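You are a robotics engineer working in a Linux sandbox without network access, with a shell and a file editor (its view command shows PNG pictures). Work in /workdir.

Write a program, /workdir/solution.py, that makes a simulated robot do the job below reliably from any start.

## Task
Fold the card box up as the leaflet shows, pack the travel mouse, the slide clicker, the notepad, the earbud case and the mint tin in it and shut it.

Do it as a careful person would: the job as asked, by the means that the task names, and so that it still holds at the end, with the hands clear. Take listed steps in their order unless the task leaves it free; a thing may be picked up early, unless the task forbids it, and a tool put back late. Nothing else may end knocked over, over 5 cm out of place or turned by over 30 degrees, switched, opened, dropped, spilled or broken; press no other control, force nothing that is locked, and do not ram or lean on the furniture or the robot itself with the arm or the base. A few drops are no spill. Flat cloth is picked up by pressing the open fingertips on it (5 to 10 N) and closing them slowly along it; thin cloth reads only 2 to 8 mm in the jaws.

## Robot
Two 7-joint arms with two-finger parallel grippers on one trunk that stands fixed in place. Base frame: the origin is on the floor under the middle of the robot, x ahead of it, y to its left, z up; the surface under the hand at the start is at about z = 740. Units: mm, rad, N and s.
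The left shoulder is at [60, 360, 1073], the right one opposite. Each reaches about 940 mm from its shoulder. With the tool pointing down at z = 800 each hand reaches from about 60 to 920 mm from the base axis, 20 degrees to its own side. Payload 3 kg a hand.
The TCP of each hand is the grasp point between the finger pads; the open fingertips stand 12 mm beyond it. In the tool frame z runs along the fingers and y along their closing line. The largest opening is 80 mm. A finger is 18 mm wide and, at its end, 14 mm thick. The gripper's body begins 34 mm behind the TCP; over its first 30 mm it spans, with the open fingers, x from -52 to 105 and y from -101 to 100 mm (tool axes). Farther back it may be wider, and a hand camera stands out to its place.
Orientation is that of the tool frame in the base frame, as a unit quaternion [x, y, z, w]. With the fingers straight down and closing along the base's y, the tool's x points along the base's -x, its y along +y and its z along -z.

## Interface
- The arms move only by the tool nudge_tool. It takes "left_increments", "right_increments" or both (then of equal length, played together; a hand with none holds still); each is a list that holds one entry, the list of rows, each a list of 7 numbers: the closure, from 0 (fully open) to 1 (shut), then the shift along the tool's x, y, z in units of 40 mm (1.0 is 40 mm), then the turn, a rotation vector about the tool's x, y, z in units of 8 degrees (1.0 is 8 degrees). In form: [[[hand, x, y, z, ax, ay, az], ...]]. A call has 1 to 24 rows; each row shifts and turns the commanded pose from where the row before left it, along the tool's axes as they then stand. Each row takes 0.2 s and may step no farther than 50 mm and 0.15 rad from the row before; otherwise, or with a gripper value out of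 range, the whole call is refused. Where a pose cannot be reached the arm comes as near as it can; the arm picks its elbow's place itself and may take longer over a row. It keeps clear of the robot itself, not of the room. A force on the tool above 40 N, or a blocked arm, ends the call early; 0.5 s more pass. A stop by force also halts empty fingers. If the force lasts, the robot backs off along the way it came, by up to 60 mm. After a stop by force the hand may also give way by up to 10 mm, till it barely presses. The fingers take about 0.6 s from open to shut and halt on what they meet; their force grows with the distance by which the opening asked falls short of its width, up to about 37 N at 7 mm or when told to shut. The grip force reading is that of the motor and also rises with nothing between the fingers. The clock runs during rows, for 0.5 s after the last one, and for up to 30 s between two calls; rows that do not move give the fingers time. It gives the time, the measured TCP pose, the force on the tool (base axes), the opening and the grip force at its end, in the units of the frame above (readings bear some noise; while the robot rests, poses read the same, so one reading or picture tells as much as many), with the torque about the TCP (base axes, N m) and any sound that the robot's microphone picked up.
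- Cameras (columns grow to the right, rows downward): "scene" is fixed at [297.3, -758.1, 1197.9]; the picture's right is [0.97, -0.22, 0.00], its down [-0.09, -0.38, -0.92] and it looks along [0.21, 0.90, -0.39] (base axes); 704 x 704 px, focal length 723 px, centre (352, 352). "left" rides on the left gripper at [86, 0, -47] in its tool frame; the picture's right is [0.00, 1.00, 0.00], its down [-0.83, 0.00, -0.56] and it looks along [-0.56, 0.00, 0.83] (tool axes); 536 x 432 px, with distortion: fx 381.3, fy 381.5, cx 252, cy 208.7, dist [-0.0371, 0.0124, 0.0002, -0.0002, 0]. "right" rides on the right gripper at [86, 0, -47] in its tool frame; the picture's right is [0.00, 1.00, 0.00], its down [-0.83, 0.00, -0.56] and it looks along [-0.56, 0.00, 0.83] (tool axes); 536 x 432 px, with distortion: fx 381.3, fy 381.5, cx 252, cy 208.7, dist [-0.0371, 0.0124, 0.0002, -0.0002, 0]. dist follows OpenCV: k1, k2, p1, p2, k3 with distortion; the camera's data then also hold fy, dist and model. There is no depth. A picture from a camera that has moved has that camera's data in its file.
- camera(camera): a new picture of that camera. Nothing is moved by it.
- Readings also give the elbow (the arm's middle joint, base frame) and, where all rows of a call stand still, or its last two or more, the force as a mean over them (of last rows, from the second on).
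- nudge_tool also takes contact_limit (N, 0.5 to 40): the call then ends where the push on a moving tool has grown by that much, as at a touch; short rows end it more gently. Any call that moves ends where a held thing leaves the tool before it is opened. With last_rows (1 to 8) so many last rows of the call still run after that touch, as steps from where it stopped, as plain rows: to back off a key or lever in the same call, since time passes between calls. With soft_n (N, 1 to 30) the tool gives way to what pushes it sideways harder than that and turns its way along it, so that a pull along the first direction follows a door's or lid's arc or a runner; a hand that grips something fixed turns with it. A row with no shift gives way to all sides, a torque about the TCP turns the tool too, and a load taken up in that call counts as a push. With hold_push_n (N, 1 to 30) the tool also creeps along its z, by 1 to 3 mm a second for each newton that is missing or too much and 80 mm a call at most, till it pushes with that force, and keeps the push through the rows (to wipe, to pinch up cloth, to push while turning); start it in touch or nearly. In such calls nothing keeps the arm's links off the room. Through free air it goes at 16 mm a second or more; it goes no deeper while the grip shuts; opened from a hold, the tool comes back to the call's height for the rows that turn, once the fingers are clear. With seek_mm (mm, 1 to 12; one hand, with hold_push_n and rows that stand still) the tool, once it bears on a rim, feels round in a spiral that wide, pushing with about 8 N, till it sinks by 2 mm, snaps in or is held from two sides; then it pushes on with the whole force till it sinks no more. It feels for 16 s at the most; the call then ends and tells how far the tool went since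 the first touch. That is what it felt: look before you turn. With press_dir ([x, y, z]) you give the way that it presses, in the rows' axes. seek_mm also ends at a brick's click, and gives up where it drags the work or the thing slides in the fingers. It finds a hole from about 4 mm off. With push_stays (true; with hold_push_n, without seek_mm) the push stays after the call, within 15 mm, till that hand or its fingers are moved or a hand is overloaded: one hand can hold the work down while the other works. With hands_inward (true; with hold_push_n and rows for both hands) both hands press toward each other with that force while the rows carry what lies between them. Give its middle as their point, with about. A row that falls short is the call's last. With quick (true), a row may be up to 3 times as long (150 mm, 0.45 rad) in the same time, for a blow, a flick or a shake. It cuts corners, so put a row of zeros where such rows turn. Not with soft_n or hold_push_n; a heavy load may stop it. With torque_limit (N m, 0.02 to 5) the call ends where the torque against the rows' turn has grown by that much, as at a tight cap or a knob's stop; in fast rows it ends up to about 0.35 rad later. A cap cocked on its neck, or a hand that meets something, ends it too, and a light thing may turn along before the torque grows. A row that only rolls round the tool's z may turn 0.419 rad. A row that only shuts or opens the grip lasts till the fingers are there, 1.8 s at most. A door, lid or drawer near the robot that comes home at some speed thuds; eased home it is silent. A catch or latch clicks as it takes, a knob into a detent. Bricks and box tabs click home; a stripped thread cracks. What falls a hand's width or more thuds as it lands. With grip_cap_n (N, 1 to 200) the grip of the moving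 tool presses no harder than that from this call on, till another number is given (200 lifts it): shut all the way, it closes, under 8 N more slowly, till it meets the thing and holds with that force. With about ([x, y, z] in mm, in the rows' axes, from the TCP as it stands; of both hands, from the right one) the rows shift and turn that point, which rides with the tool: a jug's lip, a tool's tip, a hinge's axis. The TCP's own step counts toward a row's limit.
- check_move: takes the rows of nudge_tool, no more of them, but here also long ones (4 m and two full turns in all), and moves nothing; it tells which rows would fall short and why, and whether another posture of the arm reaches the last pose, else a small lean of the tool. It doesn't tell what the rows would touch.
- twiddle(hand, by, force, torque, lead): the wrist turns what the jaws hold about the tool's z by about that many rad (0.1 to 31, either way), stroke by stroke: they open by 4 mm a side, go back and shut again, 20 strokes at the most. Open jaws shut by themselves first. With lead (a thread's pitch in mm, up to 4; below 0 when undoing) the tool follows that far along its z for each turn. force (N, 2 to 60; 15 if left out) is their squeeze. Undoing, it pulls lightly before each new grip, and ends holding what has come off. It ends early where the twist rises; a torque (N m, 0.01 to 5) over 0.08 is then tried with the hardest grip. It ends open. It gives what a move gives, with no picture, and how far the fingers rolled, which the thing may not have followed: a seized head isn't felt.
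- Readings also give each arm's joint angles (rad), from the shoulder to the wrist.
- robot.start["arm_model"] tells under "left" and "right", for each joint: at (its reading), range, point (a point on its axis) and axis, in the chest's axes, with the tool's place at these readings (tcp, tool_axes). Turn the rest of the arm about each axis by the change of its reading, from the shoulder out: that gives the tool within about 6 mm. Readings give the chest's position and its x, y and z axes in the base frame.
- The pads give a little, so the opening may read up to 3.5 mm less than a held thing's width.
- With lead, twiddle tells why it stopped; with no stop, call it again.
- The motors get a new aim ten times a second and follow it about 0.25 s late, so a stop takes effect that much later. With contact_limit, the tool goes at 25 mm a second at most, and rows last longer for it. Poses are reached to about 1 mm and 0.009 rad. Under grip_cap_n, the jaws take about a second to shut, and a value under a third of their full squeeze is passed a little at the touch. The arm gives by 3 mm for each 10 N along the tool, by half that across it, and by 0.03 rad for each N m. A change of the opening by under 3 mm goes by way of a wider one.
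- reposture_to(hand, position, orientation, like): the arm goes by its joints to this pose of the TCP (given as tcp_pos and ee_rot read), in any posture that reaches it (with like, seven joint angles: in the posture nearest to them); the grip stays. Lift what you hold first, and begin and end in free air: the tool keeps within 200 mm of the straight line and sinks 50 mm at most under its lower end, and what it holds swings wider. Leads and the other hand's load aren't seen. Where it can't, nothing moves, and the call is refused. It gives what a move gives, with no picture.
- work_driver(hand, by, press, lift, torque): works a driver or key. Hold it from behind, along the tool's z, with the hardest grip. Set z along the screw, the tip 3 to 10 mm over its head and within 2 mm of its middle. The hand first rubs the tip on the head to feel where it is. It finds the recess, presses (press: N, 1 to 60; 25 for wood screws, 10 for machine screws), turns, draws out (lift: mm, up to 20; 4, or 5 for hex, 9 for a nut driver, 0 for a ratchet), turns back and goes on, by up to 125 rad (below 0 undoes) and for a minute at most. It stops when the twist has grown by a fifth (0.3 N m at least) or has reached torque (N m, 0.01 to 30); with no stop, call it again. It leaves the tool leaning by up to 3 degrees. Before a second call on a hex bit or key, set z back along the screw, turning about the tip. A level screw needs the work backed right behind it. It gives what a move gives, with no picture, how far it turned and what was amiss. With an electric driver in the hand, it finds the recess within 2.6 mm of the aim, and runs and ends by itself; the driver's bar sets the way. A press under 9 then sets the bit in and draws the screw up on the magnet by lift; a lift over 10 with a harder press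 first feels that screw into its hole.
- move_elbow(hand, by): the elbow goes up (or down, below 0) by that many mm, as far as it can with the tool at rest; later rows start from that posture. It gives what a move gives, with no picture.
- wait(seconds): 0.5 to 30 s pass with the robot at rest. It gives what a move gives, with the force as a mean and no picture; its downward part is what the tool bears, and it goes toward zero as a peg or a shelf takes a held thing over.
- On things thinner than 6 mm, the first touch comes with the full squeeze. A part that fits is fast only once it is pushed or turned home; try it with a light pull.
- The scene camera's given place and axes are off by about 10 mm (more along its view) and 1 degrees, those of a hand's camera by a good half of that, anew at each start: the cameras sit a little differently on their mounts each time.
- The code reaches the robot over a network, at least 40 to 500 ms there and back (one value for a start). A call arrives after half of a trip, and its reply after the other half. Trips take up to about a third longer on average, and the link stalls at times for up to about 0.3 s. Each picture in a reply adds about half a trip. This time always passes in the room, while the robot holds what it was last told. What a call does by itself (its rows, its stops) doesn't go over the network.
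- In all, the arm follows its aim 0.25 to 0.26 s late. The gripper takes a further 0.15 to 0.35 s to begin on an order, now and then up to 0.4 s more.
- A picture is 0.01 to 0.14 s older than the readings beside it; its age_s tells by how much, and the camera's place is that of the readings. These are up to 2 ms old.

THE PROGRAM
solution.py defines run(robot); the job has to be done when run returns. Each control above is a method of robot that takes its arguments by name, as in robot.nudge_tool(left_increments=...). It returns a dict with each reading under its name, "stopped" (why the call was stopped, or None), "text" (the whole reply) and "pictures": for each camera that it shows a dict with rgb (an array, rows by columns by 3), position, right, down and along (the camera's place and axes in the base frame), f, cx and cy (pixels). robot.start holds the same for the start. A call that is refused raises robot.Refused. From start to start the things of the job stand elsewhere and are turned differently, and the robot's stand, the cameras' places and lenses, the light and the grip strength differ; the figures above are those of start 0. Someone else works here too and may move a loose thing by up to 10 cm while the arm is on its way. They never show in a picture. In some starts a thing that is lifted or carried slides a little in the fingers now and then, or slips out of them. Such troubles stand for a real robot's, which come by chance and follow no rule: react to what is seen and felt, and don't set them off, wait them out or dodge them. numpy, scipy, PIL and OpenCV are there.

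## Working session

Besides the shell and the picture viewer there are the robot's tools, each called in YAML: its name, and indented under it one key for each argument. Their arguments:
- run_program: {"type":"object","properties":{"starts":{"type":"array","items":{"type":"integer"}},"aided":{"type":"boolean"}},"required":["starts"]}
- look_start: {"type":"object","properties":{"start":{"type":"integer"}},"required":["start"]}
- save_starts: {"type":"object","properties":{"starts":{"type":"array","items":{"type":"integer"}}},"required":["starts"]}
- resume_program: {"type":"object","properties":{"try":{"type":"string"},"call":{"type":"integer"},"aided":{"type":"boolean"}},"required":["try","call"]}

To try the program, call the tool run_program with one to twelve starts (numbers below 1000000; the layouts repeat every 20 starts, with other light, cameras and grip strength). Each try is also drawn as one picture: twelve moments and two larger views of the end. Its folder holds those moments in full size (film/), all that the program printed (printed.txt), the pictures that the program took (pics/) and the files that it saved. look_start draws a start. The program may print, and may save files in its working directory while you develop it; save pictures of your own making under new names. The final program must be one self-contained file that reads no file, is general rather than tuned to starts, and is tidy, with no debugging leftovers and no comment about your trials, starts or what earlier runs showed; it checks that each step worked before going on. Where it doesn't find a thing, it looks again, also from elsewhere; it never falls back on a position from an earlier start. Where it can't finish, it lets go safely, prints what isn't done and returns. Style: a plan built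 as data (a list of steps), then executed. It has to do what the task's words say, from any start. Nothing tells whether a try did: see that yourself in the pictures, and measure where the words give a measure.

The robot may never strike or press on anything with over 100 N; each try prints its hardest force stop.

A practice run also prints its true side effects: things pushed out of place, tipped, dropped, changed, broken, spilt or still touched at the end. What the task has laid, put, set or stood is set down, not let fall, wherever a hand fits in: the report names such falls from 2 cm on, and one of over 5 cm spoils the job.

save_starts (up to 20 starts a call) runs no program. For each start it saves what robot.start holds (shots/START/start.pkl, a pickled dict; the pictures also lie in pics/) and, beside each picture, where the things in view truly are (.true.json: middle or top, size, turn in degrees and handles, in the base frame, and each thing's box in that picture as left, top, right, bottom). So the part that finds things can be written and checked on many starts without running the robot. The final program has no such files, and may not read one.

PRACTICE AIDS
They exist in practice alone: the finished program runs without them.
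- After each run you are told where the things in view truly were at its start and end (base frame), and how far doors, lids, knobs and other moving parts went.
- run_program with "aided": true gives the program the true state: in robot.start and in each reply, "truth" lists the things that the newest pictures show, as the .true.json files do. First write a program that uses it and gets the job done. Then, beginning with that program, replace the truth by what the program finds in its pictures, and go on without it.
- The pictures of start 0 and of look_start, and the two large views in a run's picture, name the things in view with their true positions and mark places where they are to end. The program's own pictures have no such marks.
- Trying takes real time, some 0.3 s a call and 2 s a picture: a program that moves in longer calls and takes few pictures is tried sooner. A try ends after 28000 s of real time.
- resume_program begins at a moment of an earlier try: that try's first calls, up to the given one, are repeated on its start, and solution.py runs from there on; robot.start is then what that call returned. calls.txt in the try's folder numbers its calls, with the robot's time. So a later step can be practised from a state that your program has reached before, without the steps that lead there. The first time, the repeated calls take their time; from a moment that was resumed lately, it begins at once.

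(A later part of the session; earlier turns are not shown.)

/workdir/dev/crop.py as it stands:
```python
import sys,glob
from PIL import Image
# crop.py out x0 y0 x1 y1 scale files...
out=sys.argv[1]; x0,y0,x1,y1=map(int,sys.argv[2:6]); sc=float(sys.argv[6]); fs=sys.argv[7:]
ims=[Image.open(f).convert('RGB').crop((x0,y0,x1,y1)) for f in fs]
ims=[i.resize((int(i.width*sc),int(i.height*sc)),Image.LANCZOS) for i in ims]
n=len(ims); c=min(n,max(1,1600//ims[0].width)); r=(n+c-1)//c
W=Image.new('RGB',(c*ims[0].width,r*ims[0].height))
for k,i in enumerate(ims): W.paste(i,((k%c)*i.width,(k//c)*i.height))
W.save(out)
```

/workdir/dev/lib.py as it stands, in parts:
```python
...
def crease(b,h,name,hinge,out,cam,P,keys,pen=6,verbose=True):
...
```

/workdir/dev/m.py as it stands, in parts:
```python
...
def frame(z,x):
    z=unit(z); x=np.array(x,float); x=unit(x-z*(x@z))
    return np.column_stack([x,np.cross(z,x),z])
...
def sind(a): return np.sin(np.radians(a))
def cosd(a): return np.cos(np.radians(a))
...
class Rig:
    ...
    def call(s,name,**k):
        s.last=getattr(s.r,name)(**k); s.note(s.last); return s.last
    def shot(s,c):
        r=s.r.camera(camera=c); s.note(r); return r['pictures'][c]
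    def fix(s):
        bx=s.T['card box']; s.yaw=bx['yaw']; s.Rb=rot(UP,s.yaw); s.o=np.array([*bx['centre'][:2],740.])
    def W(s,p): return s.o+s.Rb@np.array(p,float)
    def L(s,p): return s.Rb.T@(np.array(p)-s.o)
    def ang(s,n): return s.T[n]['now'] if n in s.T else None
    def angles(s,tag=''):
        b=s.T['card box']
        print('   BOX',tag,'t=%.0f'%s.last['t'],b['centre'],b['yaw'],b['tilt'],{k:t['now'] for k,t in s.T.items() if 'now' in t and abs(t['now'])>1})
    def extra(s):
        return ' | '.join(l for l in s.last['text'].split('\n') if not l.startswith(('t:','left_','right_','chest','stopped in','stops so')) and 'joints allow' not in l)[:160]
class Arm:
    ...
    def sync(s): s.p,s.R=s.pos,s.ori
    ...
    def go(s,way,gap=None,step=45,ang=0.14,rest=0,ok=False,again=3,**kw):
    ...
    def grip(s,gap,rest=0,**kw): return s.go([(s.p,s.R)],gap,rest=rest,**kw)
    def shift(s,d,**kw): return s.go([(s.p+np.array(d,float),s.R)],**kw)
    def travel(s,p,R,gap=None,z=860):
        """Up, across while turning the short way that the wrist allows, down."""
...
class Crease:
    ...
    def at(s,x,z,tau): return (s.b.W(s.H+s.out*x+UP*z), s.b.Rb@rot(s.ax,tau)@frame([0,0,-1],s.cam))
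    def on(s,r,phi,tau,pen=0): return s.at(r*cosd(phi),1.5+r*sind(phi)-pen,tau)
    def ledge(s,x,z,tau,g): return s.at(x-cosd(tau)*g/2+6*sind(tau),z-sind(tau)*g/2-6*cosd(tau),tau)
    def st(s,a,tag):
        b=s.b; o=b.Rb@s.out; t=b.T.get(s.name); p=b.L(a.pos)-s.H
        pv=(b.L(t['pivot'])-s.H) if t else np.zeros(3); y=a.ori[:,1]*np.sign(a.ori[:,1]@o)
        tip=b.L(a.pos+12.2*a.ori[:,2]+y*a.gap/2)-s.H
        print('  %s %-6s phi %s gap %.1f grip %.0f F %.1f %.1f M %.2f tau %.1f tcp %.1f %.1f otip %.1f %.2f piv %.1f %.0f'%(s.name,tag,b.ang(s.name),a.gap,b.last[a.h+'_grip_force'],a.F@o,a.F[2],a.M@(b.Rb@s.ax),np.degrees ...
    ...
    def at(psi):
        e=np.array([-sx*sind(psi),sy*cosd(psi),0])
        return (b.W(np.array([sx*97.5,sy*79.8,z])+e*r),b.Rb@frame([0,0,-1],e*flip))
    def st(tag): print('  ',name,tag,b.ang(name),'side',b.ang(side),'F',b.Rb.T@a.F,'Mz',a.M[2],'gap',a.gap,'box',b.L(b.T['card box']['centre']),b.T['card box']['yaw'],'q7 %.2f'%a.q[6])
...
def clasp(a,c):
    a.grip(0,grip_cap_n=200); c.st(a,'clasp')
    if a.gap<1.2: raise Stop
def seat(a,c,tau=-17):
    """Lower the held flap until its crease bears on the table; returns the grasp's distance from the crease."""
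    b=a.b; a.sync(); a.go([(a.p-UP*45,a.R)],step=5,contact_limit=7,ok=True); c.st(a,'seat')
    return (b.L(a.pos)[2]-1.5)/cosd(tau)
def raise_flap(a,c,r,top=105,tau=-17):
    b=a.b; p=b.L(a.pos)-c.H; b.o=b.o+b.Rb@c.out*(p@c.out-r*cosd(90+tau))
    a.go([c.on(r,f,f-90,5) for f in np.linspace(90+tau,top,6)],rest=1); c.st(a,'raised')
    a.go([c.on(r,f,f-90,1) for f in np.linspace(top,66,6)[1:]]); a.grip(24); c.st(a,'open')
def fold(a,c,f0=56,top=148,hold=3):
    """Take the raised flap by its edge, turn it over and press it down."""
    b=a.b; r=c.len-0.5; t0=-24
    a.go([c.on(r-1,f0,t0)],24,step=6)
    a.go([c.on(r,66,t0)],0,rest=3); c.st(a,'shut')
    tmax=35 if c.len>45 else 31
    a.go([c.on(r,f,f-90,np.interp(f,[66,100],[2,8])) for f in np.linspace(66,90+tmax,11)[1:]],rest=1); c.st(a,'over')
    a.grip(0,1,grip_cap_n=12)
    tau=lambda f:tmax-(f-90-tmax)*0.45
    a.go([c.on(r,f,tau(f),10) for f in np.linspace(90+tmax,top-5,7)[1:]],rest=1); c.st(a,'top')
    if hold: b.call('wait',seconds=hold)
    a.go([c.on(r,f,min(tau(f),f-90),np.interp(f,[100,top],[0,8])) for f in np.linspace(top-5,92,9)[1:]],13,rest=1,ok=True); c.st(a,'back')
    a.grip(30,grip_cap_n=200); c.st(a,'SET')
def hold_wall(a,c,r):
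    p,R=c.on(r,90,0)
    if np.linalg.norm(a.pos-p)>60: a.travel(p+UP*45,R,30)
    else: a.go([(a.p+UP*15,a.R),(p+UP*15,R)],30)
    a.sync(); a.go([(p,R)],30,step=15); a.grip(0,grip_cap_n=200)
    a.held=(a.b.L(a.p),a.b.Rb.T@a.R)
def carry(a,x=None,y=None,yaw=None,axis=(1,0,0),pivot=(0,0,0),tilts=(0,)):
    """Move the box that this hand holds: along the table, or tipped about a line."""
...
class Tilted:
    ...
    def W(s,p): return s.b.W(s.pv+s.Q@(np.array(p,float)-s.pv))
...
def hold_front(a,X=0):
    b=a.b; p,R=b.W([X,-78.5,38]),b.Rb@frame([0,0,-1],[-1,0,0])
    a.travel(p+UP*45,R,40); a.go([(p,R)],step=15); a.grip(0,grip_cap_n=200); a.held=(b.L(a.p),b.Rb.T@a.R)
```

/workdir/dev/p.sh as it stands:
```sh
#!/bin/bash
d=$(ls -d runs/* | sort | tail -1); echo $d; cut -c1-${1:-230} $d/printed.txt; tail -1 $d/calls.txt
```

```bash
cd /workdir; dev/p.sh 200 | grep -v BOX | head -40
```

```text
runs/036_start10
  right lid wing beside phi 1.3 gap 80.2 grip 0 F -0.3 0.1 M -0.03 tau -19.9 tcp 13.7 32.6 otip 47.3 7.50 piv -0.5 33
  right lid wing hooked phi 1.3 gap 80.2 grip 0 F -0.8 0.1 M 0.01 tau -19.7 tcp -7.9 43.4 otip 25.7 18.39 piv -0.5 36
  right lid wing lowered phi 1.4 gap 80.2 grip 0 F 0.3 -0.4 M 0.00 tau -19.7 tcp -7.9 43.1 otip 25.7 18.09 piv 0.5 31
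  right lid wing clasp  phi 60.7 gap 2.6 grip 35 F -0.1 0.0 M -0.14 tau -20.0 tcp -7.9 43.1 otip -10.9 31.19 piv -12.5 31
  ! left stopped in row 7 (left hand): the force on the tool changed by as much  err [-1.4 -0.5 19. ]
  right lid wing seat   phi 68.3 gap 2.6 grip 35 F 1.1 0.4 M -0.17 tau -20.3 tcp -9.4 17.0 otip -12.4 5.11 piv -14.5 4
16.49475547337664
  right lid wing raised phi 89.3 gap 2.6 grip 35 F 1.0 2.9 M -0.19 tau 0.2 tcp 1.6 15.0 otip 3.0 2.80 piv 1.5 2
  right lid wing open   phi 45.3 gap 22.8 grip 0 F -3.4 7.2 M 0.14 tau -23.6 tcp 7.2 21.5 otip 12.8 5.76 piv -5.5 2
  right lid wing shut   phi 60.6 gap 2.5 grip 36 F -1.7 4.7 M -0.25 tau -24.0 tcp 16.1 40.6 otip 12.3 28.95 piv -4.5 1
  ! left stopped in row 10 (left hand): the force on the tool passed its limit   err [ 5.5 -0.1 15.6]
233 415.0 s nudge_tool
```

```bash
cd /workdir && cat > dev/e.py <<'E'
def run(robot):
    b=Rig(robot); L,R=b.arm['left'],b.arm['right']
    try:
        b.shot('scene'); b.shot('left'); b.fix(); b.o+=np.array([4.5,0,0])
        c=Crease(b,'right lid wing',(92.5,215),(1,0),(0,1),40.5); a=L; r=40
        for f in (80,92,100,106,111,116,121):
            a.go([c.on(r,f,f-90,np.interp(f,[66,100],[2,8]))],rest=2); c.st(a,'f%d'%f); print(a.F,a.M,a.q)
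        b.shot('scene')
    except Stop: b.angles('STOP'); print(b.last['text'][-600:])
E
cat dev/m.py dev/e.py > solution.py
```

```text
(no output)
```

resume_program:
  try: "036_start10"
  call: 232
  aided: true

```text
start 10: the program ran to its end; ended at 420 s after 7 calls; force stops 1, the hardest at 40 N; side effects: desk box right dust is still touched; picture: runs/037_start10/film.png
truly, at the start (base frame, mm): card box middle [549.0, 168.0, 741.0], turned 8.0 degrees; travel mouse middle [509.0, -123.0, 754.0], turned 71.0 degrees; card box inside top [548.0, 170.0, 743.0], turned 8.0 degrees; slide clicker middle [582.0, -250.0, 749.0], turned 136.0 degrees; notepad middle [680.0, -200.0, 750.0], turned -14.0 degrees; earbud case middle [647.0, -71.0, 751.0], turned 41.0 degrees; mint tin middle [770.0, -204.0, 749.0], turned 34.0 degrees; blue bag roll middle [505.0, -375.0, 822.0], turned -90.0 degrees; black bag roll middle [600.0, -375.0, 822.0], turned -90.0 degrees; green bag roll middle [695.0, -375.0, 822.0], turned -90.0 degrees; rod middle [600.0, -463.0, 760.0], turned -90.0 degrees; card box right side middle [668.0, 185.0, 741.0], turned to 0.0 degrees (shut 90.0, open 0.0); card box back wall middle [533.0, 273.0, 741.0], turned to -0.0 degrees (shut 90.0, open 0.0); card box front wall middle [564.0, 63.0, 741.0], turned to -0.0 degrees (shut 90.0, open 0.0); card box right back ear middle [653.0, 290.0, 741.0], turned to 0.0 degrees (shut 90.0, open 0.0); card box right front ear middle [684.0, 79.0, 741.0], turned to -0.0 degrees (shut 90.0, open 0.0)
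truly, at the end (base frame, mm): card box middle [518.0, 47.0, 742.0], turned 0.0 degrees; travel mouse middle [509.0, -123.0, 754.0], turned 71.0 degrees; card box inside top [518.0, 49.0, 743.0], turned 0.0 degrees; slide clicker middle [582.0, -250.0, 749.0], turned 136.0 degrees; notepad middle [680.0, -200.0, 750.0], turned -14.0 degrees; earbud case middle [647.0, -71.0, 751.0], turned 41.0 degrees; card box right lid wing middle [604.0, 258.0, 760.0], turned to 107.8 degrees (shut 90.0, open 0.0); card box wall top middle [518.0, -31.0, 791.0], turned to 82.6 degrees (shut 90.0, open 0.0); card box inner wall middle [518.0, -28.0, 767.0], turned to 96.5 degrees (shut 90.0, open 0.0); card box front wall middle [518.0, -35.0, 766.0], turned to 89.5 degrees (shut 90.0, open 0.0); card box lid middle [518.0, 254.0, 742.0], turned to -0.0 degrees (shut 90.0, open 0.0); card box lid flap middle [518.0, 351.0, 742.0], turned to 0.4 degrees (shut 90.0, open 0.0); card box right side middle [615.0, 47.0, 767.0], turned to 89.1 degrees (shut 90.0, open 0.0); card box right back ear middle [588.0, 129.0, 767.0], turned to 82.5 degrees (shut 90.0, open 0.0); card box back wall middle [518.0, 153.0, 742.0], turned to 0.0 degrees (shut 90.0, open 0.0); card box left side middle [421.0, 47.0, 766.0], turned to 89.1 degrees (shut 90.0, open 0.0)
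truly, parts that move: card box right side turns from 90 (shut) to 0 (open) degrees: 0 at the start, 0 to 89.1 on the way, 89.1 at the end; card box back wall turns from 90 (shut) to 0 (open) degrees: -0 at the start, -5.6 to 8.3 on the way, 0 at the end; card box front wall turns from 90 (shut) to 0 (open) degrees: -0 at the start, -0 to 90.5 on the way, 89.5 at the end; card box right back ear turns from 90 (shut) to 0 (open) degrees: 0 at the start, 0 to 82.6 on the way, 82.5 at the end; card box right front ear turns from 90 (shut) to 0 (open) degrees: -0 at the start, -0 to -0 on the way, -0 at the end; card box inner wall turns from 90 (shut) to 0 (open) degrees: 96.2 at the start, 96.2 to 96.6 on the way, 96.5 at the end; card box wall top turns from 90 (shut) to 0 (open) degrees: 84.3 at the start, 82.6 to 84.3 on the way, 82.6 at the end; card box right lid wing turns from 90 (shut) to 0 (open) degrees: 1.3 at the start, 1.3 to 107.8 on the way, 107.8 at the end
  right lid wing f80    phi 66.1 gap 3.4 grip 35 F 0.3 18.9 M -0.42 tau -9.7 tcp 10.9 42.7 otip 10.5 30.39 piv -5.0 1
[ 0.3  5.7 18.9] [-0.   0.4 -0.1] [ 0.1  0.6  0.1  2.  -0.   0.7 -1.4]
  right lid wing f92    phi 75.8 gap 4.0 grip 35 F 1.0 26.3 M -0.23 tau 2.9 tcp 3.1 45.0 otip 5.7 32.92 piv -5.0 1
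[ 1.   8.7 26.3] [-0.   0.2 -0.1] [ 0.1  0.5  0.1  2.2 -0.1  0.4 -1.3]
  right lid wing f100   phi 83.1 gap 4.1 grip 35 F -1.1 31.2 M -0.21 tau 10.8 tcp -2.6 45.8 otip 1.7 34.20 piv -5.0 1
[-1.1  9.4 31.2] [ 0.1  0.2 -0.1] [ 0.2  0.5 -0.   2.3 -0.2  0.1 -1.3]
  right lid wing f106   phi 89.4 gap 4.1 grip 35 F -3.0 32.7 M -0.19 tau 17.1 tcp -7.1 45.8 otip -1.6 34.74 piv -5.0 1
[-3.   8.7 32.7] [ 0.1  0.2 -0.1] [ 0.3  0.5 -0.1  2.4 -0.2 -0.  -1.2]
  ! left stopped in row 3 (left hand): the force on the tool passed its limit a  err [ 1.8  2.  13.6]
   BOX STOP t=420 [518.0, 47.0, 742.0] 0.0 0 {'right lid wing': 107.8, 'wall top': 82.6, 'inner wall': 96.5, 'front wall': 89.5, 'right side': 89.1, 'right back ear': 82.5, 'left side': 89.1}
force: [-0.21, -0.49, 0.06]
right_wrist_torque: [0.01, 0.04, -0.03]
right_finger_gap: 70.1
right_grip_force: 0.1
right_joint angles: [0.686, 0.475, -0.07, 2.128, 0.077, 0.536, 0.56]
right_elbow: [233.0, -226.4, 1317.7]
left joints allow a turn about the tool's z of: [3.491, -4.712]
chest position: [0.5, -0.1, 1073.2]
chest axes: [[1.0, -0.0001, -0.0003], [0.0001, 1.0, 0.0001], [0.0003, -0.0001, 1.0]]
stops so far: 1, the hardest at 40 N
stopped in row 3 (left hand): the force on the tool passed its limit at 40 N (the readings are from after the stop); the commanded pose is now the measured one
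```

```bash
cd /workdir; dev/p.sh 200 | grep -v BOX | head -40
```

```text
runs/037_start10
  right lid wing f80    phi 66.1 gap 3.4 grip 35 F 0.3 18.9 M -0.42 tau -9.7 tcp 10.9 42.7 otip 10.5 30.39 piv -5.0 1
[ 0.3  5.7 18.9] [-0.   0.4 -0.1] [ 0.1  0.6  0.1  2.  -0.   0.7 -1.4]
  right lid wing f92    phi 75.8 gap 4.0 grip 35 F 1.0 26.3 M -0.23 tau 2.9 tcp 3.1 45.0 otip 5.7 32.92 piv -5.0 1
[ 1.   8.7 26.3] [-0.   0.2 -0.1] [ 0.1  0.5  0.1  2.2 -0.1  0.4 -1.3]
  right lid wing f100   phi 83.1 gap 4.1 grip 35 F -1.1 31.2 M -0.21 tau 10.8 tcp -2.6 45.8 otip 1.7 34.20 piv -5.0 1
[-1.1  9.4 31.2] [ 0.1  0.2 -0.1] [ 0.2  0.5 -0.   2.3 -0.2  0.1 -1.3]
  right lid wing f106   phi 89.4 gap 4.1 grip 35 F -3.0 32.7 M -0.19 tau 17.1 tcp -7.1 45.8 otip -1.6 34.74 piv -5.0 1
[-3.   8.7 32.7] [ 0.1  0.2 -0.1] [ 0.3  0.5 -0.1  2.4 -0.2 -0.  -1.2]
  ! left stopped in row 3 (left hand): the force on the tool passed its limit a  err [ 1.8  2.  13.6]
force: [-0.21, -0.49, 0.06]
right_wrist_torque: [0.01, 0.04, -0.03]
right_finger_gap: 70.1
right_grip_force: 0.1
right_joint angles: [0.686, 0.475, -0.07, 2.128, 0.077, 0.536, 0.56]
right_elbow: [233.0, -226.4, 1317.7]
left joints allow a turn about the tool's z of: [3.491, -4.712]
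chest position: [0.5, -0.1, 1073.2]
chest axes: [[1.0, -0.0001, -0.0003], [0.0001, 1.0, 0.0001], [0.0003, -0.0001, 1.0]]
stops so far: 1, the hardest at 40 N
stopped in row 3 (left hand): the force on the tool passed its limit at 40 N (the readings are from after the stop); the commanded pose is now the measured one
239 419.9 s nudge_tool
```

```bash
cd /workdir && sed -n 217,233p runs/036_start10/calls.txt; python - <<'E'
s=open('dev/m.py').read()
i=s.index('def seat('); j=s.index('def hold_wall(')
s=s[:i]+'''def seat(a,c,tau=-17):
    """Lower the held flap until its crease bears on the table; returns the grasp's distance from the crease."""
    b=a.b; a.sync(); a.go([(a.p-UP*45,a.R)],step=5,contact_limit=7,ok=True); c.st(a,'seat')
    r=(b.L(a.pos)[2]-1.5)/cosd(tau); p=b.L(a.pos)-c.H; b.o=b.o+b.Rb@c.out*(p@c.out-r*cosd(90+tau))
    return r
def raise_flap(a,c,r,top=105,tau=-17):
    b=a.b
    a.go([c.on(r,f,f-90,5) for f in np.linspace(90+tau,top,6)],rest=1); c.st(a,'raised')
    b.call('wait',seconds=2)
    a.go([c.on(r,90,0,-2)]); a.grip(50); b.o=b.o-b.Rb@c.out*13; c.st(a,'open')
def fold(a,c,f0=53,top=148,hold=3,over=14,t0=-28):
    """Take the raised flap by its edge, turn it over and press it down."""
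    b=a.b; E=np.array([c.len*cosd(f0),1.5+c.len*sind(f0)]); u=np.array([-sind(t0),cosd(t0)]); y=np.array([cosd(t0),sind(t0)])
    t=E+u*(12.2-over)-y*3
    a.go([(a.p+UP*20,a.R,50),(*c.at(*(t+u*16),t0),50),(*c.at(*(t+u*16),t0),32),c.at(*t,t0)],step=10,rest=1); c.st(a,'about')
    a.grip(0); c.st(a,'shut')
    a.shift(UP*12); r=seat(a,c,t0); print('   r',r)
    tmax=np.degrees(np.arctan2(r+34,101)-np.arcsin(4/np.hypot(r+34,101)))
    a.go([c.on(r,f,f-90,np.interp(f,[66,100],[3,8])) for f in np.linspace(90+t0,90+tmax,11)[1:]],rest=1); c.st(a,'over')
    a.grip(0,1,grip_cap_n=12)
    tau=lambda f:tmax-(f-90-tmax)*0.45
    for f in np.linspace(90+tmax,top,4)[1:]:
        a.go([c.on(r,f,tau(f),10)],step=3,rest=2); c.st(a,'top%d'%f)
    if hold: b.call('wait',seconds=hold)
    a.go([c.on(r,f,min(tau(f),f-90),np.interp(f,[100,top],[0,8])) for f in np.linspace(top,92,9)[1:]],rest=1,ok=True); c.st(a,'back')
    a.grip(30,grip_cap_n=200); c.st(a,'SET')
'''+s[j:]
open('dev/m.py','w').write(s)
E
cat > dev/e.py <<'E'
def run(robot):
    b=Rig(robot); L,R=b.arm['left'],b.arm['right']
    try:
        b.shot('scene'); b.shot('left'); b.fix(); edge=405
        def prop_take(d):
            L.travel(*d.ledge(d.len+14,110,-20,80),80); b.shot('left')
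            L.go([d.ledge(d.len+14,25,-20,80)],step=15); d.st(L,'beside'); b.angles()
            L.go([d.ledge(d.len-9,25,-20,80),d.ledge(d.len-9,34,-20,80)],step=8); d.st(L,'hooked')
            carry(R,pivot=(0,-83,0),tilts=(4,0)); R.grip(70); d.st(L,'lowered'); clasp(L,d); b.angles()
            R.shift(UP*45)
        def rest(d,top,hold):
            r=seat(L,d,-20); print(r); raise_flap(L,d,r,top=92,tau=-20); fold(L,d,f0=47,hold=hold,top=top); b.angles()
            L.shift(UP*45); b.shot('scene'); b.fix()
        rest(Crease(b,'right lid wing',(92.5,215),(1,0),(0,1),40.5),138,2)
        hold_front(R); carry(R,edge+125,50,0); carry(R,pivot=(0,-83,0),tilts=(4,8)); b.angles('pitched')
        d=Crease(b,'lid flap',(0,283),(0,1),(-1,0),40); prop_take(d); rest(d,146,8)
    except Stop: b.angles('STOP')
E
cat dev/m.py dev/e.py > solution.py
```

```text
217 389.3 s camera
218 389.6 s camera
219 391.1 s nudge_tool
220 391.3 s camera
221 393.4 s nudge_tool
222 395.1 s nudge_tool
223 396.6 s nudge_tool
224 398.5 s nudge_tool
225 400.3 s nudge_tool
226 401.2 s nudge_tool
227 403.4 s nudge_tool
228 405.5 s nudge_tool
229 407.2 s nudge_tool
230 409.0 s nudge_tool
231 410.7 s nudge_tool
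232 412.2 s nudge_tool
233 415.0 s nudge_tool
```

resume_program:
  try: "036_start10"
  call: 226
  aided: true

```text
start 10: the program ran to its end; ended at 499 s after 54 calls; force stops 0; side effects: none; picture: runs/038_start10/film.png
truly, at the start (base frame, mm): card box middle [549.0, 168.0, 741.0], turned 8.0 degrees; travel mouse middle [509.0, -123.0, 754.0], turned 71.0 degrees; card box inside top [548.0, 170.0, 743.0], turned 8.0 degrees; slide clicker middle [582.0, -250.0, 749.0], turned 136.0 degrees; notepad middle [680.0, -200.0, 750.0], turned -14.0 degrees; earbud case middle [647.0, -71.0, 751.0], turned 41.0 degrees; mint tin middle [770.0, -204.0, 749.0], turned 34.0 degrees; blue bag roll middle [505.0, -375.0, 822.0], turned -90.0 degrees; black bag roll middle [600.0, -375.0, 822.0], turned -90.0 degrees; green bag roll middle [695.0, -375.0, 822.0], turned -90.0 degrees; rod middle [600.0, -463.0, 760.0], turned -90.0 degrees; card box right side middle [668.0, 185.0, 741.0], turned to 0.0 degrees (shut 90.0, open 0.0); card box back wall middle [533.0, 273.0, 741.0], turned to -0.0 degrees (shut 90.0, open 0.0); card box front wall middle [564.0, 63.0, 741.0], turned to -0.0 degrees (shut 90.0, open 0.0); card box right back ear middle [653.0, 290.0, 741.0], turned to 0.0 degrees (shut 90.0, open 0.0); card box right front ear middle [684.0, 79.0, 741.0], turned to -0.0 degrees (shut 90.0, open 0.0)
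truly, at the end (base frame, mm): card box middle [527.0, 28.0, 742.0], turned 0.0 degrees; travel mouse middle [509.0, -123.0, 754.0], turned 71.0 degrees; card box inside top [527.0, 29.0, 743.0], turned 0.0 degrees; slide clicker middle [582.0, -250.0, 749.0], turned 136.0 degrees; notepad middle [680.0, -200.0, 750.0], turned -14.0 degrees; earbud case middle [648.0, -73.0, 751.0], turned 43.0 degrees; mint tin middle [770.0, -204.0, 749.0], turned 34.0 degrees; card box wall top middle [527.0, -51.0, 791.0], turned to 80.4 degrees (shut 90.0, open 0.0); card box inner wall middle [527.0, -47.0, 768.0], turned to 98.6 degrees (shut 90.0, open 0.0); card box lid flap middle [528.0, 312.0, 762.0], turned to 87.6 degrees (shut 90.0, open 0.0); card box front wall middle [527.0, -54.0, 766.0], turned to 89.5 degrees (shut 90.0, open 0.0); card box lid middle [528.0, 235.0, 741.0], turned to 0.0 degrees (shut 90.0, open 0.0); card box right side middle [624.0, 27.0, 766.0], turned to 89.0 degrees (shut 90.0, open 0.0); card box left side middle [430.0, 28.0, 766.0], turned to 89.0 degrees (shut 90.0, open 0.0); card box right lid wing middle [622.0, 238.0, 760.0], turned to 82.9 degrees (shut 90.0, open 0.0); card box left lid wing middle [438.0, 238.0, 760.0], turned to 95.6 degrees (shut 90.0, open 0.0)
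truly, parts that move: card box right side turns from 90 (shut) to 0 (open) degrees: 0 at the start, 0 to 89.1 on the way, 89 at the end; card box back wall turns from 90 (shut) to 0 (open) degrees: -0 at the start, -5.6 to 8.3 on the way, 0 at the end; card box front wall turns from 90 (shut) to 0 (open) degrees: -0 at the start, -0 to 90.5 on the way, 89.5 at the end; card box right back ear turns from 90 (shut) to 0 (open) degrees: 0 at the start, 0 to 82.6 on the way, 82.2 at the end; card box right front ear turns from 90 (shut) to 0 (open) degrees: -0 at the start, -0 to -0 on the way, -0 at the end; card box inner wall turns from 90 (shut) to 0 (open) degrees: 96.2 at the start, 96.2 to 98.7 on the way, 98.6 at the end; card box wall top turns from 90 (shut) to 0 (open) degrees: 84.3 at the start, 80.4 to 84.3 on the way, 80.4 at the end; card box right lid wing turns from 90 (shut) to 0 (open) degrees: 1.3 at the start, 1.3 to 142.6 on the way, 82.9 at the end
 flap hooked phi 0.3 gap 80.1 grip 0 F -0.1 0.5 M -0.03 tau -20.1 tcp -9.1 41.0 otip 24.3 15.75 piv -1.0 34
  lid flap lowered phi 0.3 gap 80.1 grip 0 F -0.3 -0.1 M 0.01 tau -20.1 tcp -9.1 41.0 otip 24.3 15.75 piv -1.0 30
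  lid flap clasp  phi 60.1 gap 2.6 grip 35 F -0.2 -0.1 M -0.09 tau -20.4 tcp -9.0 41.0 otip -12.0 29.11 piv -14.0 28
   BOX  t=457 [530.0, 38.0, 741.0] 0.0 0 {'right lid wing': 82.9, 'wall top': 80.5, 'inner wall': 98.6, 'front wall': 89.5, 'lid': 6.4, 'right side': 89.1, 'lid flap': 60.1, 'right back ear': 82.5, 'left side': 89.1, 'left lid wing': 95.7}
  ! left stopped in row 7 (left hand): the force on the tool changed by as much  err [-0.2  0.2 21.3]
  lid flap seat   phi 67.9 gap 2.6 grip 35 F 0.2 1.1 M -0.13 tau -20.5 tcp -8.8 17.2 otip -11.9 5.32 piv -14.0 5
16.707591027871867
  lid flap raised phi 91.2 gap 2.6 grip 34 F 0.2 4.8 M -0.30 tau 2.2 tcp -0.4 15.0 otip 1.4 2.86 piv -0.5 1
  lid flap open   phi 50.4 gap 50.3 grip 0 F 0.0 0.1 M -0.02 tau 0.6 tcp 13.5 20.4 otip 38.8 8.45 piv 12.5 1
  lid flap about  phi 50.4 gap 32.4 grip 0 F -0.1 0.0 M 0.00 tau -27.7 tcp 24.3 31.5 otip 33.0 13.17 piv 11.5 1
  lid flap shut   phi 62.3 gap 2.6 grip 34 F 0.1 0.0 M -0.04 tau -27.7 tcp 24.4 31.1 otip 19.9 19.69 piv 9.5 2
  ! left stopped in row 4 (left hand): the force on the tool changed by as much  err [ 0.9 -0.4 33.5]
  lid flap seat   phi 62.0 gap 2.6 grip 35 F 0.3 -0.1 M -0.05 tau -27.7 tcp 23.5 30.8 otip 19.0 19.39 piv 7.5 2
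   r 33.184302485188795
  lid flap over   phi 123.9 gap 2.6 grip 35 F 1.5 24.5 M 0.36 tau 32.4 tcp -17.9 28.9 otip -10.3 19.30 piv 0.6 1
  lid flap top129 phi 137.2 gap 8.4 grip 14 F -0.1 22.9 M 0.44 tau 29.0 tcp -22.5 23.8 otip -12.9 15.16 piv 0.6 1
  lid flap top137 phi 142.0 gap 11.0 grip 14 F 3.6 27.9 M 0.63 tau 25.7 tcp -24.3 22.4 otip -14.1 13.78 piv 0.6 1
  lid flap top146 phi 146.3 gap 13.6 grip 14 F 6.0 34.6 M 0.66 tau 21.9 tcp -25.6 21.6 otip -14.8 12.82 piv 0.6 1
  ! left stopped in row 5 (left hand): the held thing left the tool; the comman  err [  1.  -14.9  -9. ]
  lid flap back   phi 90.1 gap 3.0 grip 11 F -0.2 0.3 M 0.05 tau 2.1 tcp -3.0 34.1 otip -1.1 21.96 piv -2.4 8
  lid flap SET    phi 87.6 gap 30.0 grip 0 F -0.1 0.1 M -0.03 tau 2.2 tcp -3.1 34.1 otip 12.3 22.48 piv -2.4 1
   BOX  t=498 [527.0, 28.0, 742.0] 0.0 0 {'right lid wing': 82.9, 'wall top': 80.4, 'inner wall': 98.6, 'front wall': 89.5, 'right side': 89.0, 'lid flap': 87.6, 'right back ear': 82.5, 'left side': 89.0, 'left lid wing': 95.6}
```

```bash
cd /workdir; dev/p.sh 200 | grep -v BOX | head -60
```

```text
runs/038_start10
  ! left stopped in row 7 (left hand): the force on the tool changed by as much  err [-1.4 -0.9 18.9]
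  right lid wing seat   phi 68.4 gap 2.3 grip 35 F 0.0 -0.2 M -0.15 tau -20.2 tcp 1.6 16.9 otip -1.5 5.05 piv -3.5 4
16.38833769612902
  right lid wing raised phi 90.8 gap 2.3 grip 35 F -1.0 4.7 M -0.27 tau 1.8 tcp 0.6 15.1 otip 2.1 2.94 piv 0.5 1
  right lid wing open   phi 50.2 gap 50.5 grip 0 F 0.1 0.1 M 0.02 tau -0.0 tcp 13.1 19.6 otip 38.4 7.40 piv 9.5 2
  right lid wing about  phi 50.2 gap 32.4 grip 0 F -0.1 -0.5 M 0.01 tau -27.7 tcp 24.4 30.9 otip 33.1 12.56 piv 9.5 2
  right lid wing shut   phi 61.3 gap 2.2 grip 35 F -0.0 2.4 M -0.08 tau -27.9 tcp 25.0 32.8 otip 20.3 21.50 piv 8.5 1
  ! left stopped in row 4 (left hand): the force on the tool changed by as much  err [ 0.8  0.3 34.8]
  right lid wing seat   phi 61.4 gap 2.4 grip 35 F 0.3 -0.2 M -0.08 tau -27.9 tcp 25.3 32.8 otip 20.7 21.46 piv 8.5 2
   r 35.449442586566875
  right lid wing over   phi 125.1 gap 2.4 grip 35 F -0.6 18.0 M 0.27 tau 34.0 tcp -18.7 30.7 otip -10.8 21.26 piv 1.8 1
  right lid wing top127 phi 130.5 gap 4.4 grip 14 F -1.8 21.2 M 0.30 tau 31.8 tcp -21.0 28.8 otip -12.7 19.59 piv 1.8 1
  right lid wing top132 phi 134.0 gap 6.4 grip 14 F 0.4 20.5 M 0.37 tau 29.7 tcp -21.9 27.4 otip -13.0 18.40 piv 1.8 1
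  right lid wing top138 phi 142.5 gap 9.7 grip 14 F -0.7 21.2 M 0.44 tau 27.5 tcp -25.1 24.6 otip -15.1 16.02 piv 1.8 1
  right lid wing back   phi 91.5 gap 2.8 grip 10 F -0.1 -0.5 M -0.03 tau 1.9 tcp -1.7 36.4 otip 0.2 24.25 piv -0.2 3
  right lid wing SET    phi 83.1 gap 29.9 grip 0 F -0.1 -0.1 M 0.02 tau 1.9 tcp -1.7 36.5 otip 13.7 24.81 piv -0.2 2
  lid flap beside phi 0.3 gap 80.1 grip 0 F -0.4 0.4 M 0.01 tau -20.0 tcp 13.9 33.3 otip 47.3 8.12 piv -1.0 34
  lid flap hooked phi 0.3 gap 80.1 grip 0 F -0.1 0.5 M -0.03 tau -20.1 tcp -9.1 41.0 otip 24.3 15.75 piv -1.0 34
  lid flap lowered phi 0.3 gap 80.1 grip 0 F -0.3 -0.1 M 0.01 tau -20.1 tcp -9.1 41.0 otip 24.3 15.75 piv -1.0 30
  lid flap clasp  phi 60.1 gap 2.6 grip 35 F -0.2 -0.1 M -0.09 tau -20.4 tcp -9.0 41.0 otip -12.0 29.11 piv -14.0 28
  ! left stopped in row 7 (left hand): the force on the tool changed by as much  err [-0.2  0.2 21.3]
  lid flap seat   phi 67.9 gap 2.6 grip 35 F 0.2 1.1 M -0.13 tau -20.5 tcp -8.8 17.2 otip -11.9 5.32 piv -14.0 5
16.707591027871867
  lid flap raised phi 91.2 gap 2.6 grip 34 F 0.2 4.8 M -0.30 tau 2.2 tcp -0.4 15.0 otip 1.4 2.86 piv -0.5 1
  lid flap open   phi 50.4 gap 50.3 grip 0 F 0.0 0.1 M -0.02 tau 0.6 tcp 13.5 20.4 otip 38.8 8.45 piv 12.5 1
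  lid flap about  phi 50.4 gap 32.4 grip 0 F -0.1 0.0 M 0.00 tau -27.7 tcp 24.3 31.5 otip 33.0 13.17 piv 11.5 1
  lid flap shut   phi 62.3 gap 2.6 grip 34 F 0.1 0.0 M -0.04 tau -27.7 tcp 24.4 31.1 otip 19.9 19.69 piv 9.5 2
  ! left stopped in row 4 (left hand): the force on the tool changed by as much  err [ 0.9 -0.4 33.5]
  lid flap seat   phi 62.0 gap 2.6 grip 35 F 0.3 -0.1 M -0.05 tau -27.7 tcp 23.5 30.8 otip 19.0 19.39 piv 7.5 2
   r 33.184302485188795
  lid flap over   phi 123.9 gap 2.6 grip 35 F 1.5 24.5 M 0.36 tau 32.4 tcp -17.9 28.9 otip -10.3 19.30 piv 0.6 1
  lid flap top129 phi 137.2 gap 8.4 grip 14 F -0.1 22.9 M 0.44 tau 29.0 tcp -22.5 23.8 otip -12.9 15.16 piv 0.6 1
  lid flap top137 phi 142.0 gap 11.0 grip 14 F 3.6 27.9 M 0.63 tau 25.7 tcp -24.3 22.4 otip -14.1 13.78 piv 0.6 1
  lid flap top146 phi 146.3 gap 13.6 grip 14 F 6.0 34.6 M 0.66 tau 21.9 tcp -25.6 21.6 otip -14.8 12.82 piv 0.6 1
  ! left stopped in row 5 (left hand): the held thing left the tool; the comman  err [  1.  -14.9  -9. ]
  lid flap back   phi 90.1 gap 3.0 grip 11 F -0.2 0.3 M 0.05 tau 2.1 tcp -3.0 34.1 otip -1.1 21.96 piv -2.4 8
  lid flap SET    phi 87.6 gap 30.0 grip 0 F -0.1 0.1 M -0.03 tau 2.2 tcp -3.1 34.1 otip 12.3 22.48 piv -2.4 1
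280 498.8 s camera
```

```bash
cd /workdir && cat >> dev/m.py <<'E'
def lid_pose(b,beta,lam,s,tilt,off=0):
    al=beta+lam; d=np.array([0,cosd(al),sind(al)]); n=np.array([0,-sind(al),cosd(al)])
    c=np.array([0,81.3+49.2*cosd(beta),1.5+49.2*sind(beta)])+d*s-n*(1.5+off)
    z=np.array([0,-sind(tilt),-cosd(tilt)]); x=np.array([0,-cosd(tilt),sind(tilt)])
    return (b.W(c-12.2*z-8.5*np.tanh(8*(n@x))*x),b.Rb@frame(z,x))
def lst(a,tag):
    b=a.b; t=b.T['card box']
    print('   lid',tag,[b.ang(n) for n in ('back wall','lid','lid flap','left lid wing','right lid wing')],'ears',b.ang('left back ear'),b.ang('right back ear'),'top',b.ang('wall top'),'F',b.Rb.T@a.F,'tcp',b.L(a.pos),'box',b.L(t['centre']),t['yaw'],t['tilt'],b.extra())
E
cat > dev/e.py <<'E'
def run(robot):
    b=Rig(robot); L,R=b.arm['left'],b.arm['right']
    try:
        b.shot('scene'); b.fix(); edge=405
        hold_front(R); carry(R,edge+125,100,0); carry(R,pivot=(0,-83,0),tilts=(5,9,13)); b.angles('pitched')
        z=np.array([0,-sind(60),-cosd(60)]); Rl=frame(z,[0,-1,0]); tip=lambda y,h:(b.W([0,y,h])-12.2*z,Rl)
        L.travel(*tip(300,100),80); b.shot('left'); b.shot('scene'); print(b.L(b.T['lid flap']['pivot']))
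        L.go([tip(300,36),tip(262,36)],step=15); lst(L,'under')
        L.go([tip(262,48)],step=15); carry(R,pivot=(0,-83,0),tilts=(8,4,0)); lst(L,'lowered')
        for al in ((25,35,45),(55,65,75),(85,95,105)):
            L.go([lid_pose(b,a*.6,a*.4,np.interp(a,[25,60],[140,128]),60) for a in al],step=20,rest=1); lst(L,al[-1]); b.shot('scene')
    except Stop: b.angles('STOP')
E
cat dev/m.py dev/e.py > solution.py
```

```text
(no output)
```

resume_program:
  try: "038_start10"
  call: 280
  aided: true

```text
start 10: the program ran to its end; ended at 526 s after 18 calls; force stops 0; side effects: desk box front is still touched; desk box inner is still touched; desk box lid is still touched; picture: runs/039_start10/film.png
truly, at the start (base frame, mm): card box middle [549.0, 168.0, 741.0], turned 8.0 degrees; travel mouse middle [509.0, -123.0, 754.0], turned 71.0 degrees; card box inside top [548.0, 170.0, 743.0], turned 8.0 degrees; slide clicker middle [582.0, -250.0, 749.0], turned 136.0 degrees; notepad middle [680.0, -200.0, 750.0], turned -14.0 degrees; earbud case middle [647.0, -71.0, 751.0], turned 41.0 degrees; mint tin middle [770.0, -204.0, 749.0], turned 34.0 degrees; blue bag roll middle [505.0, -375.0, 822.0], turned -90.0 degrees; black bag roll middle [600.0, -375.0, 822.0], turned -90.0 degrees; green bag roll middle [695.0, -375.0, 822.0], turned -90.0 degrees; rod middle [600.0, -463.0, 760.0], turned -90.0 degrees; card box right side middle [668.0, 185.0, 741.0], turned to 0.0 degrees (shut 90.0, open 0.0); card box back wall middle [533.0, 273.0, 741.0], turned to -0.0 degrees (shut 90.0, open 0.0); card box front wall middle [564.0, 63.0, 741.0], turned to -0.0 degrees (shut 90.0, open 0.0); card box right back ear middle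 [653.0, 290.0, 741.0], turned to 0.0 degrees (shut 90.0, open 0.0); card box right front ear middle [684.0, 79.0, 741.0], turned to -0.0 degrees (shut 90.0, open 0.0)
truly, at the end (base frame, mm): card box middle [530.0, 100.0, 742.0], turned 0.0 degrees; travel mouse middle [509.0, -123.0, 754.0], turned 71.0 degrees; card box inside top [530.0, 102.0, 743.0], turned 0.0 degrees; slide clicker middle [582.0, -250.0, 749.0], turned 136.0 degrees; earbud case middle [648.0, -73.0, 751.0], turned 43.0 degrees; card box inner wall middle [530.0, 25.0, 768.0], turned to 100.8 degrees (shut 90.0, open 0.0); card box front wall middle [530.0, 19.0, 766.0], turned to 90.0 degrees (shut 90.0, open 0.0); card box wall top middle [530.0, 22.0, 791.0], turned to 79.6 degrees (shut 90.0, open 0.0); card box lid middle [530.0, 176.0, 867.0], turned to 10.0 degrees (shut 90.0, open 0.0); card box lid flap middle [530.0, 148.0, 947.0], turned to 71.2 degrees (shut 90.0, open 0.0); card box left lid wing middle [440.0, 157.0, 868.0], turned to 95.6 degrees (shut 90.0, open 0.0); card box right lid wing middle [624.0, 157.0, 868.0], turned to 82.9 degrees (shut 90.0, open 0.0); card box right side middle [627.0, 100.0, 766.0], turned to 88.8 degrees (shut 90.0, open 0.0); card box left side middle [433.0, 100.0, 766.0], turned to 88.8 degrees (shut 90.0, open 0.0); card box back wall middle [530.0, 184.0, 766.0], turned to 86.6 degrees (shut 90.0, open 0.0); card box right back ear middle [599.0, 179.0, 767.0], turned to 89.3 degrees (shut 90.0, open 0.0)
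truly, parts that move: card box right side turns from 90 (shut) to 0 (open) degrees: 0 at the start, 0 to 89.1 on the way, 88.8 at the end; card box back wall turns from 90 (shut) to 0 (open) degrees: -0 at the start, -2.9 to 86.6 on the way, 86.6 at the end; card box front wall turns from 90 (shut) to 0 (open) degrees: -0 at the start, -0 to 90.5 on the way, 90 at the end; card box right back ear turns from 90 (shut) to 0 (open) degrees: 0 at the start, 0 to 89.3 on the way, 89.3 at the end; card box right front ear turns from 90 (shut) to 0 (open) degrees: -0 at the start, -0 to -0 on the way, -0 at the end; card box right lid wing turns from 90 (shut) to 0 (open) degrees: 60.5 at the start, 50.2 to 142.6 on the way, 82.9 at the end; card box wall top turns from 90 (shut) to 0 (open) degrees: 82.6 at the start, 79.6 to 82.6 on the way, 79.6 at the end; card box inner wall turns from 90 (shut) to 0 (open) degrees: 96.5 at the start, 96.5 to 100.8 on the way, 100.8 at the end
   BOX pitched t=508 [529.0, 99.0, 759.0] 0.0 12 {'wall top': 79.8, 'inner wall': 100.6, 'lid flap': 87.5, 'front wall': 89.6, 'right side': 89.0, 'left side': 89.0, 'right lid wing': 82.9, 'left lid wing': 95.6, 'back wall': -1.7}
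[ -3. 278.  65.]
   lid under [-2.4, -1.7, 70.6, 95.6, 82.9] ears 82.2 82.1 top 79.8 F [-0.3 -0.4  0.2] tcp [  0.  273.1  42. ] box [-1. -2. 18.] 0.0 12 
   lid lowered [11.1, 8.8, 70.7, 95.6, 82.9] ears 82.2 82.1 top 79.8 F [ 0.   0.5 -0.3] tcp [ -0.3 273.4  54.5] box [0. 1. 2.] 0.0 1 
   lid 45 [28.0, 14.5, 70.9, 95.6, 82.9] ears 82.2 82.1 top 79.8 F [ 0.4  1.5 -0.2] tcp [  0.7 236.1 116.4] box [0. 1. 3.] 0.0 1 
   lid 75 [57.0, 12.0, 71.1, 95.6, 82.9] ears 82.2 82.1 top 79.8 F [-0.5  0.2 -0.5] tcp [  0.6 166.5 158.8] box [0. 1. 3.] 0.0 1 
   lid 105 [86.5, 10.3, 71.2, 95.6, 82.9] ears 82.2 89.3 top 79.6 F [0.3 0.4 0.3] tcp [  0.   87.4 169. ] box [0. 0. 2.] 0.0 0
```

```bash
cd /workdir; dev/p.sh 1 | tail -1; d=$(ls -d runs/* | sort | tail -1);  python dev/crop.py pics/t.png 100 130 560 560 0.85 $(ls $d/pics/*scene.png | tail -4)
```

```text
298 525.5 s camera
```

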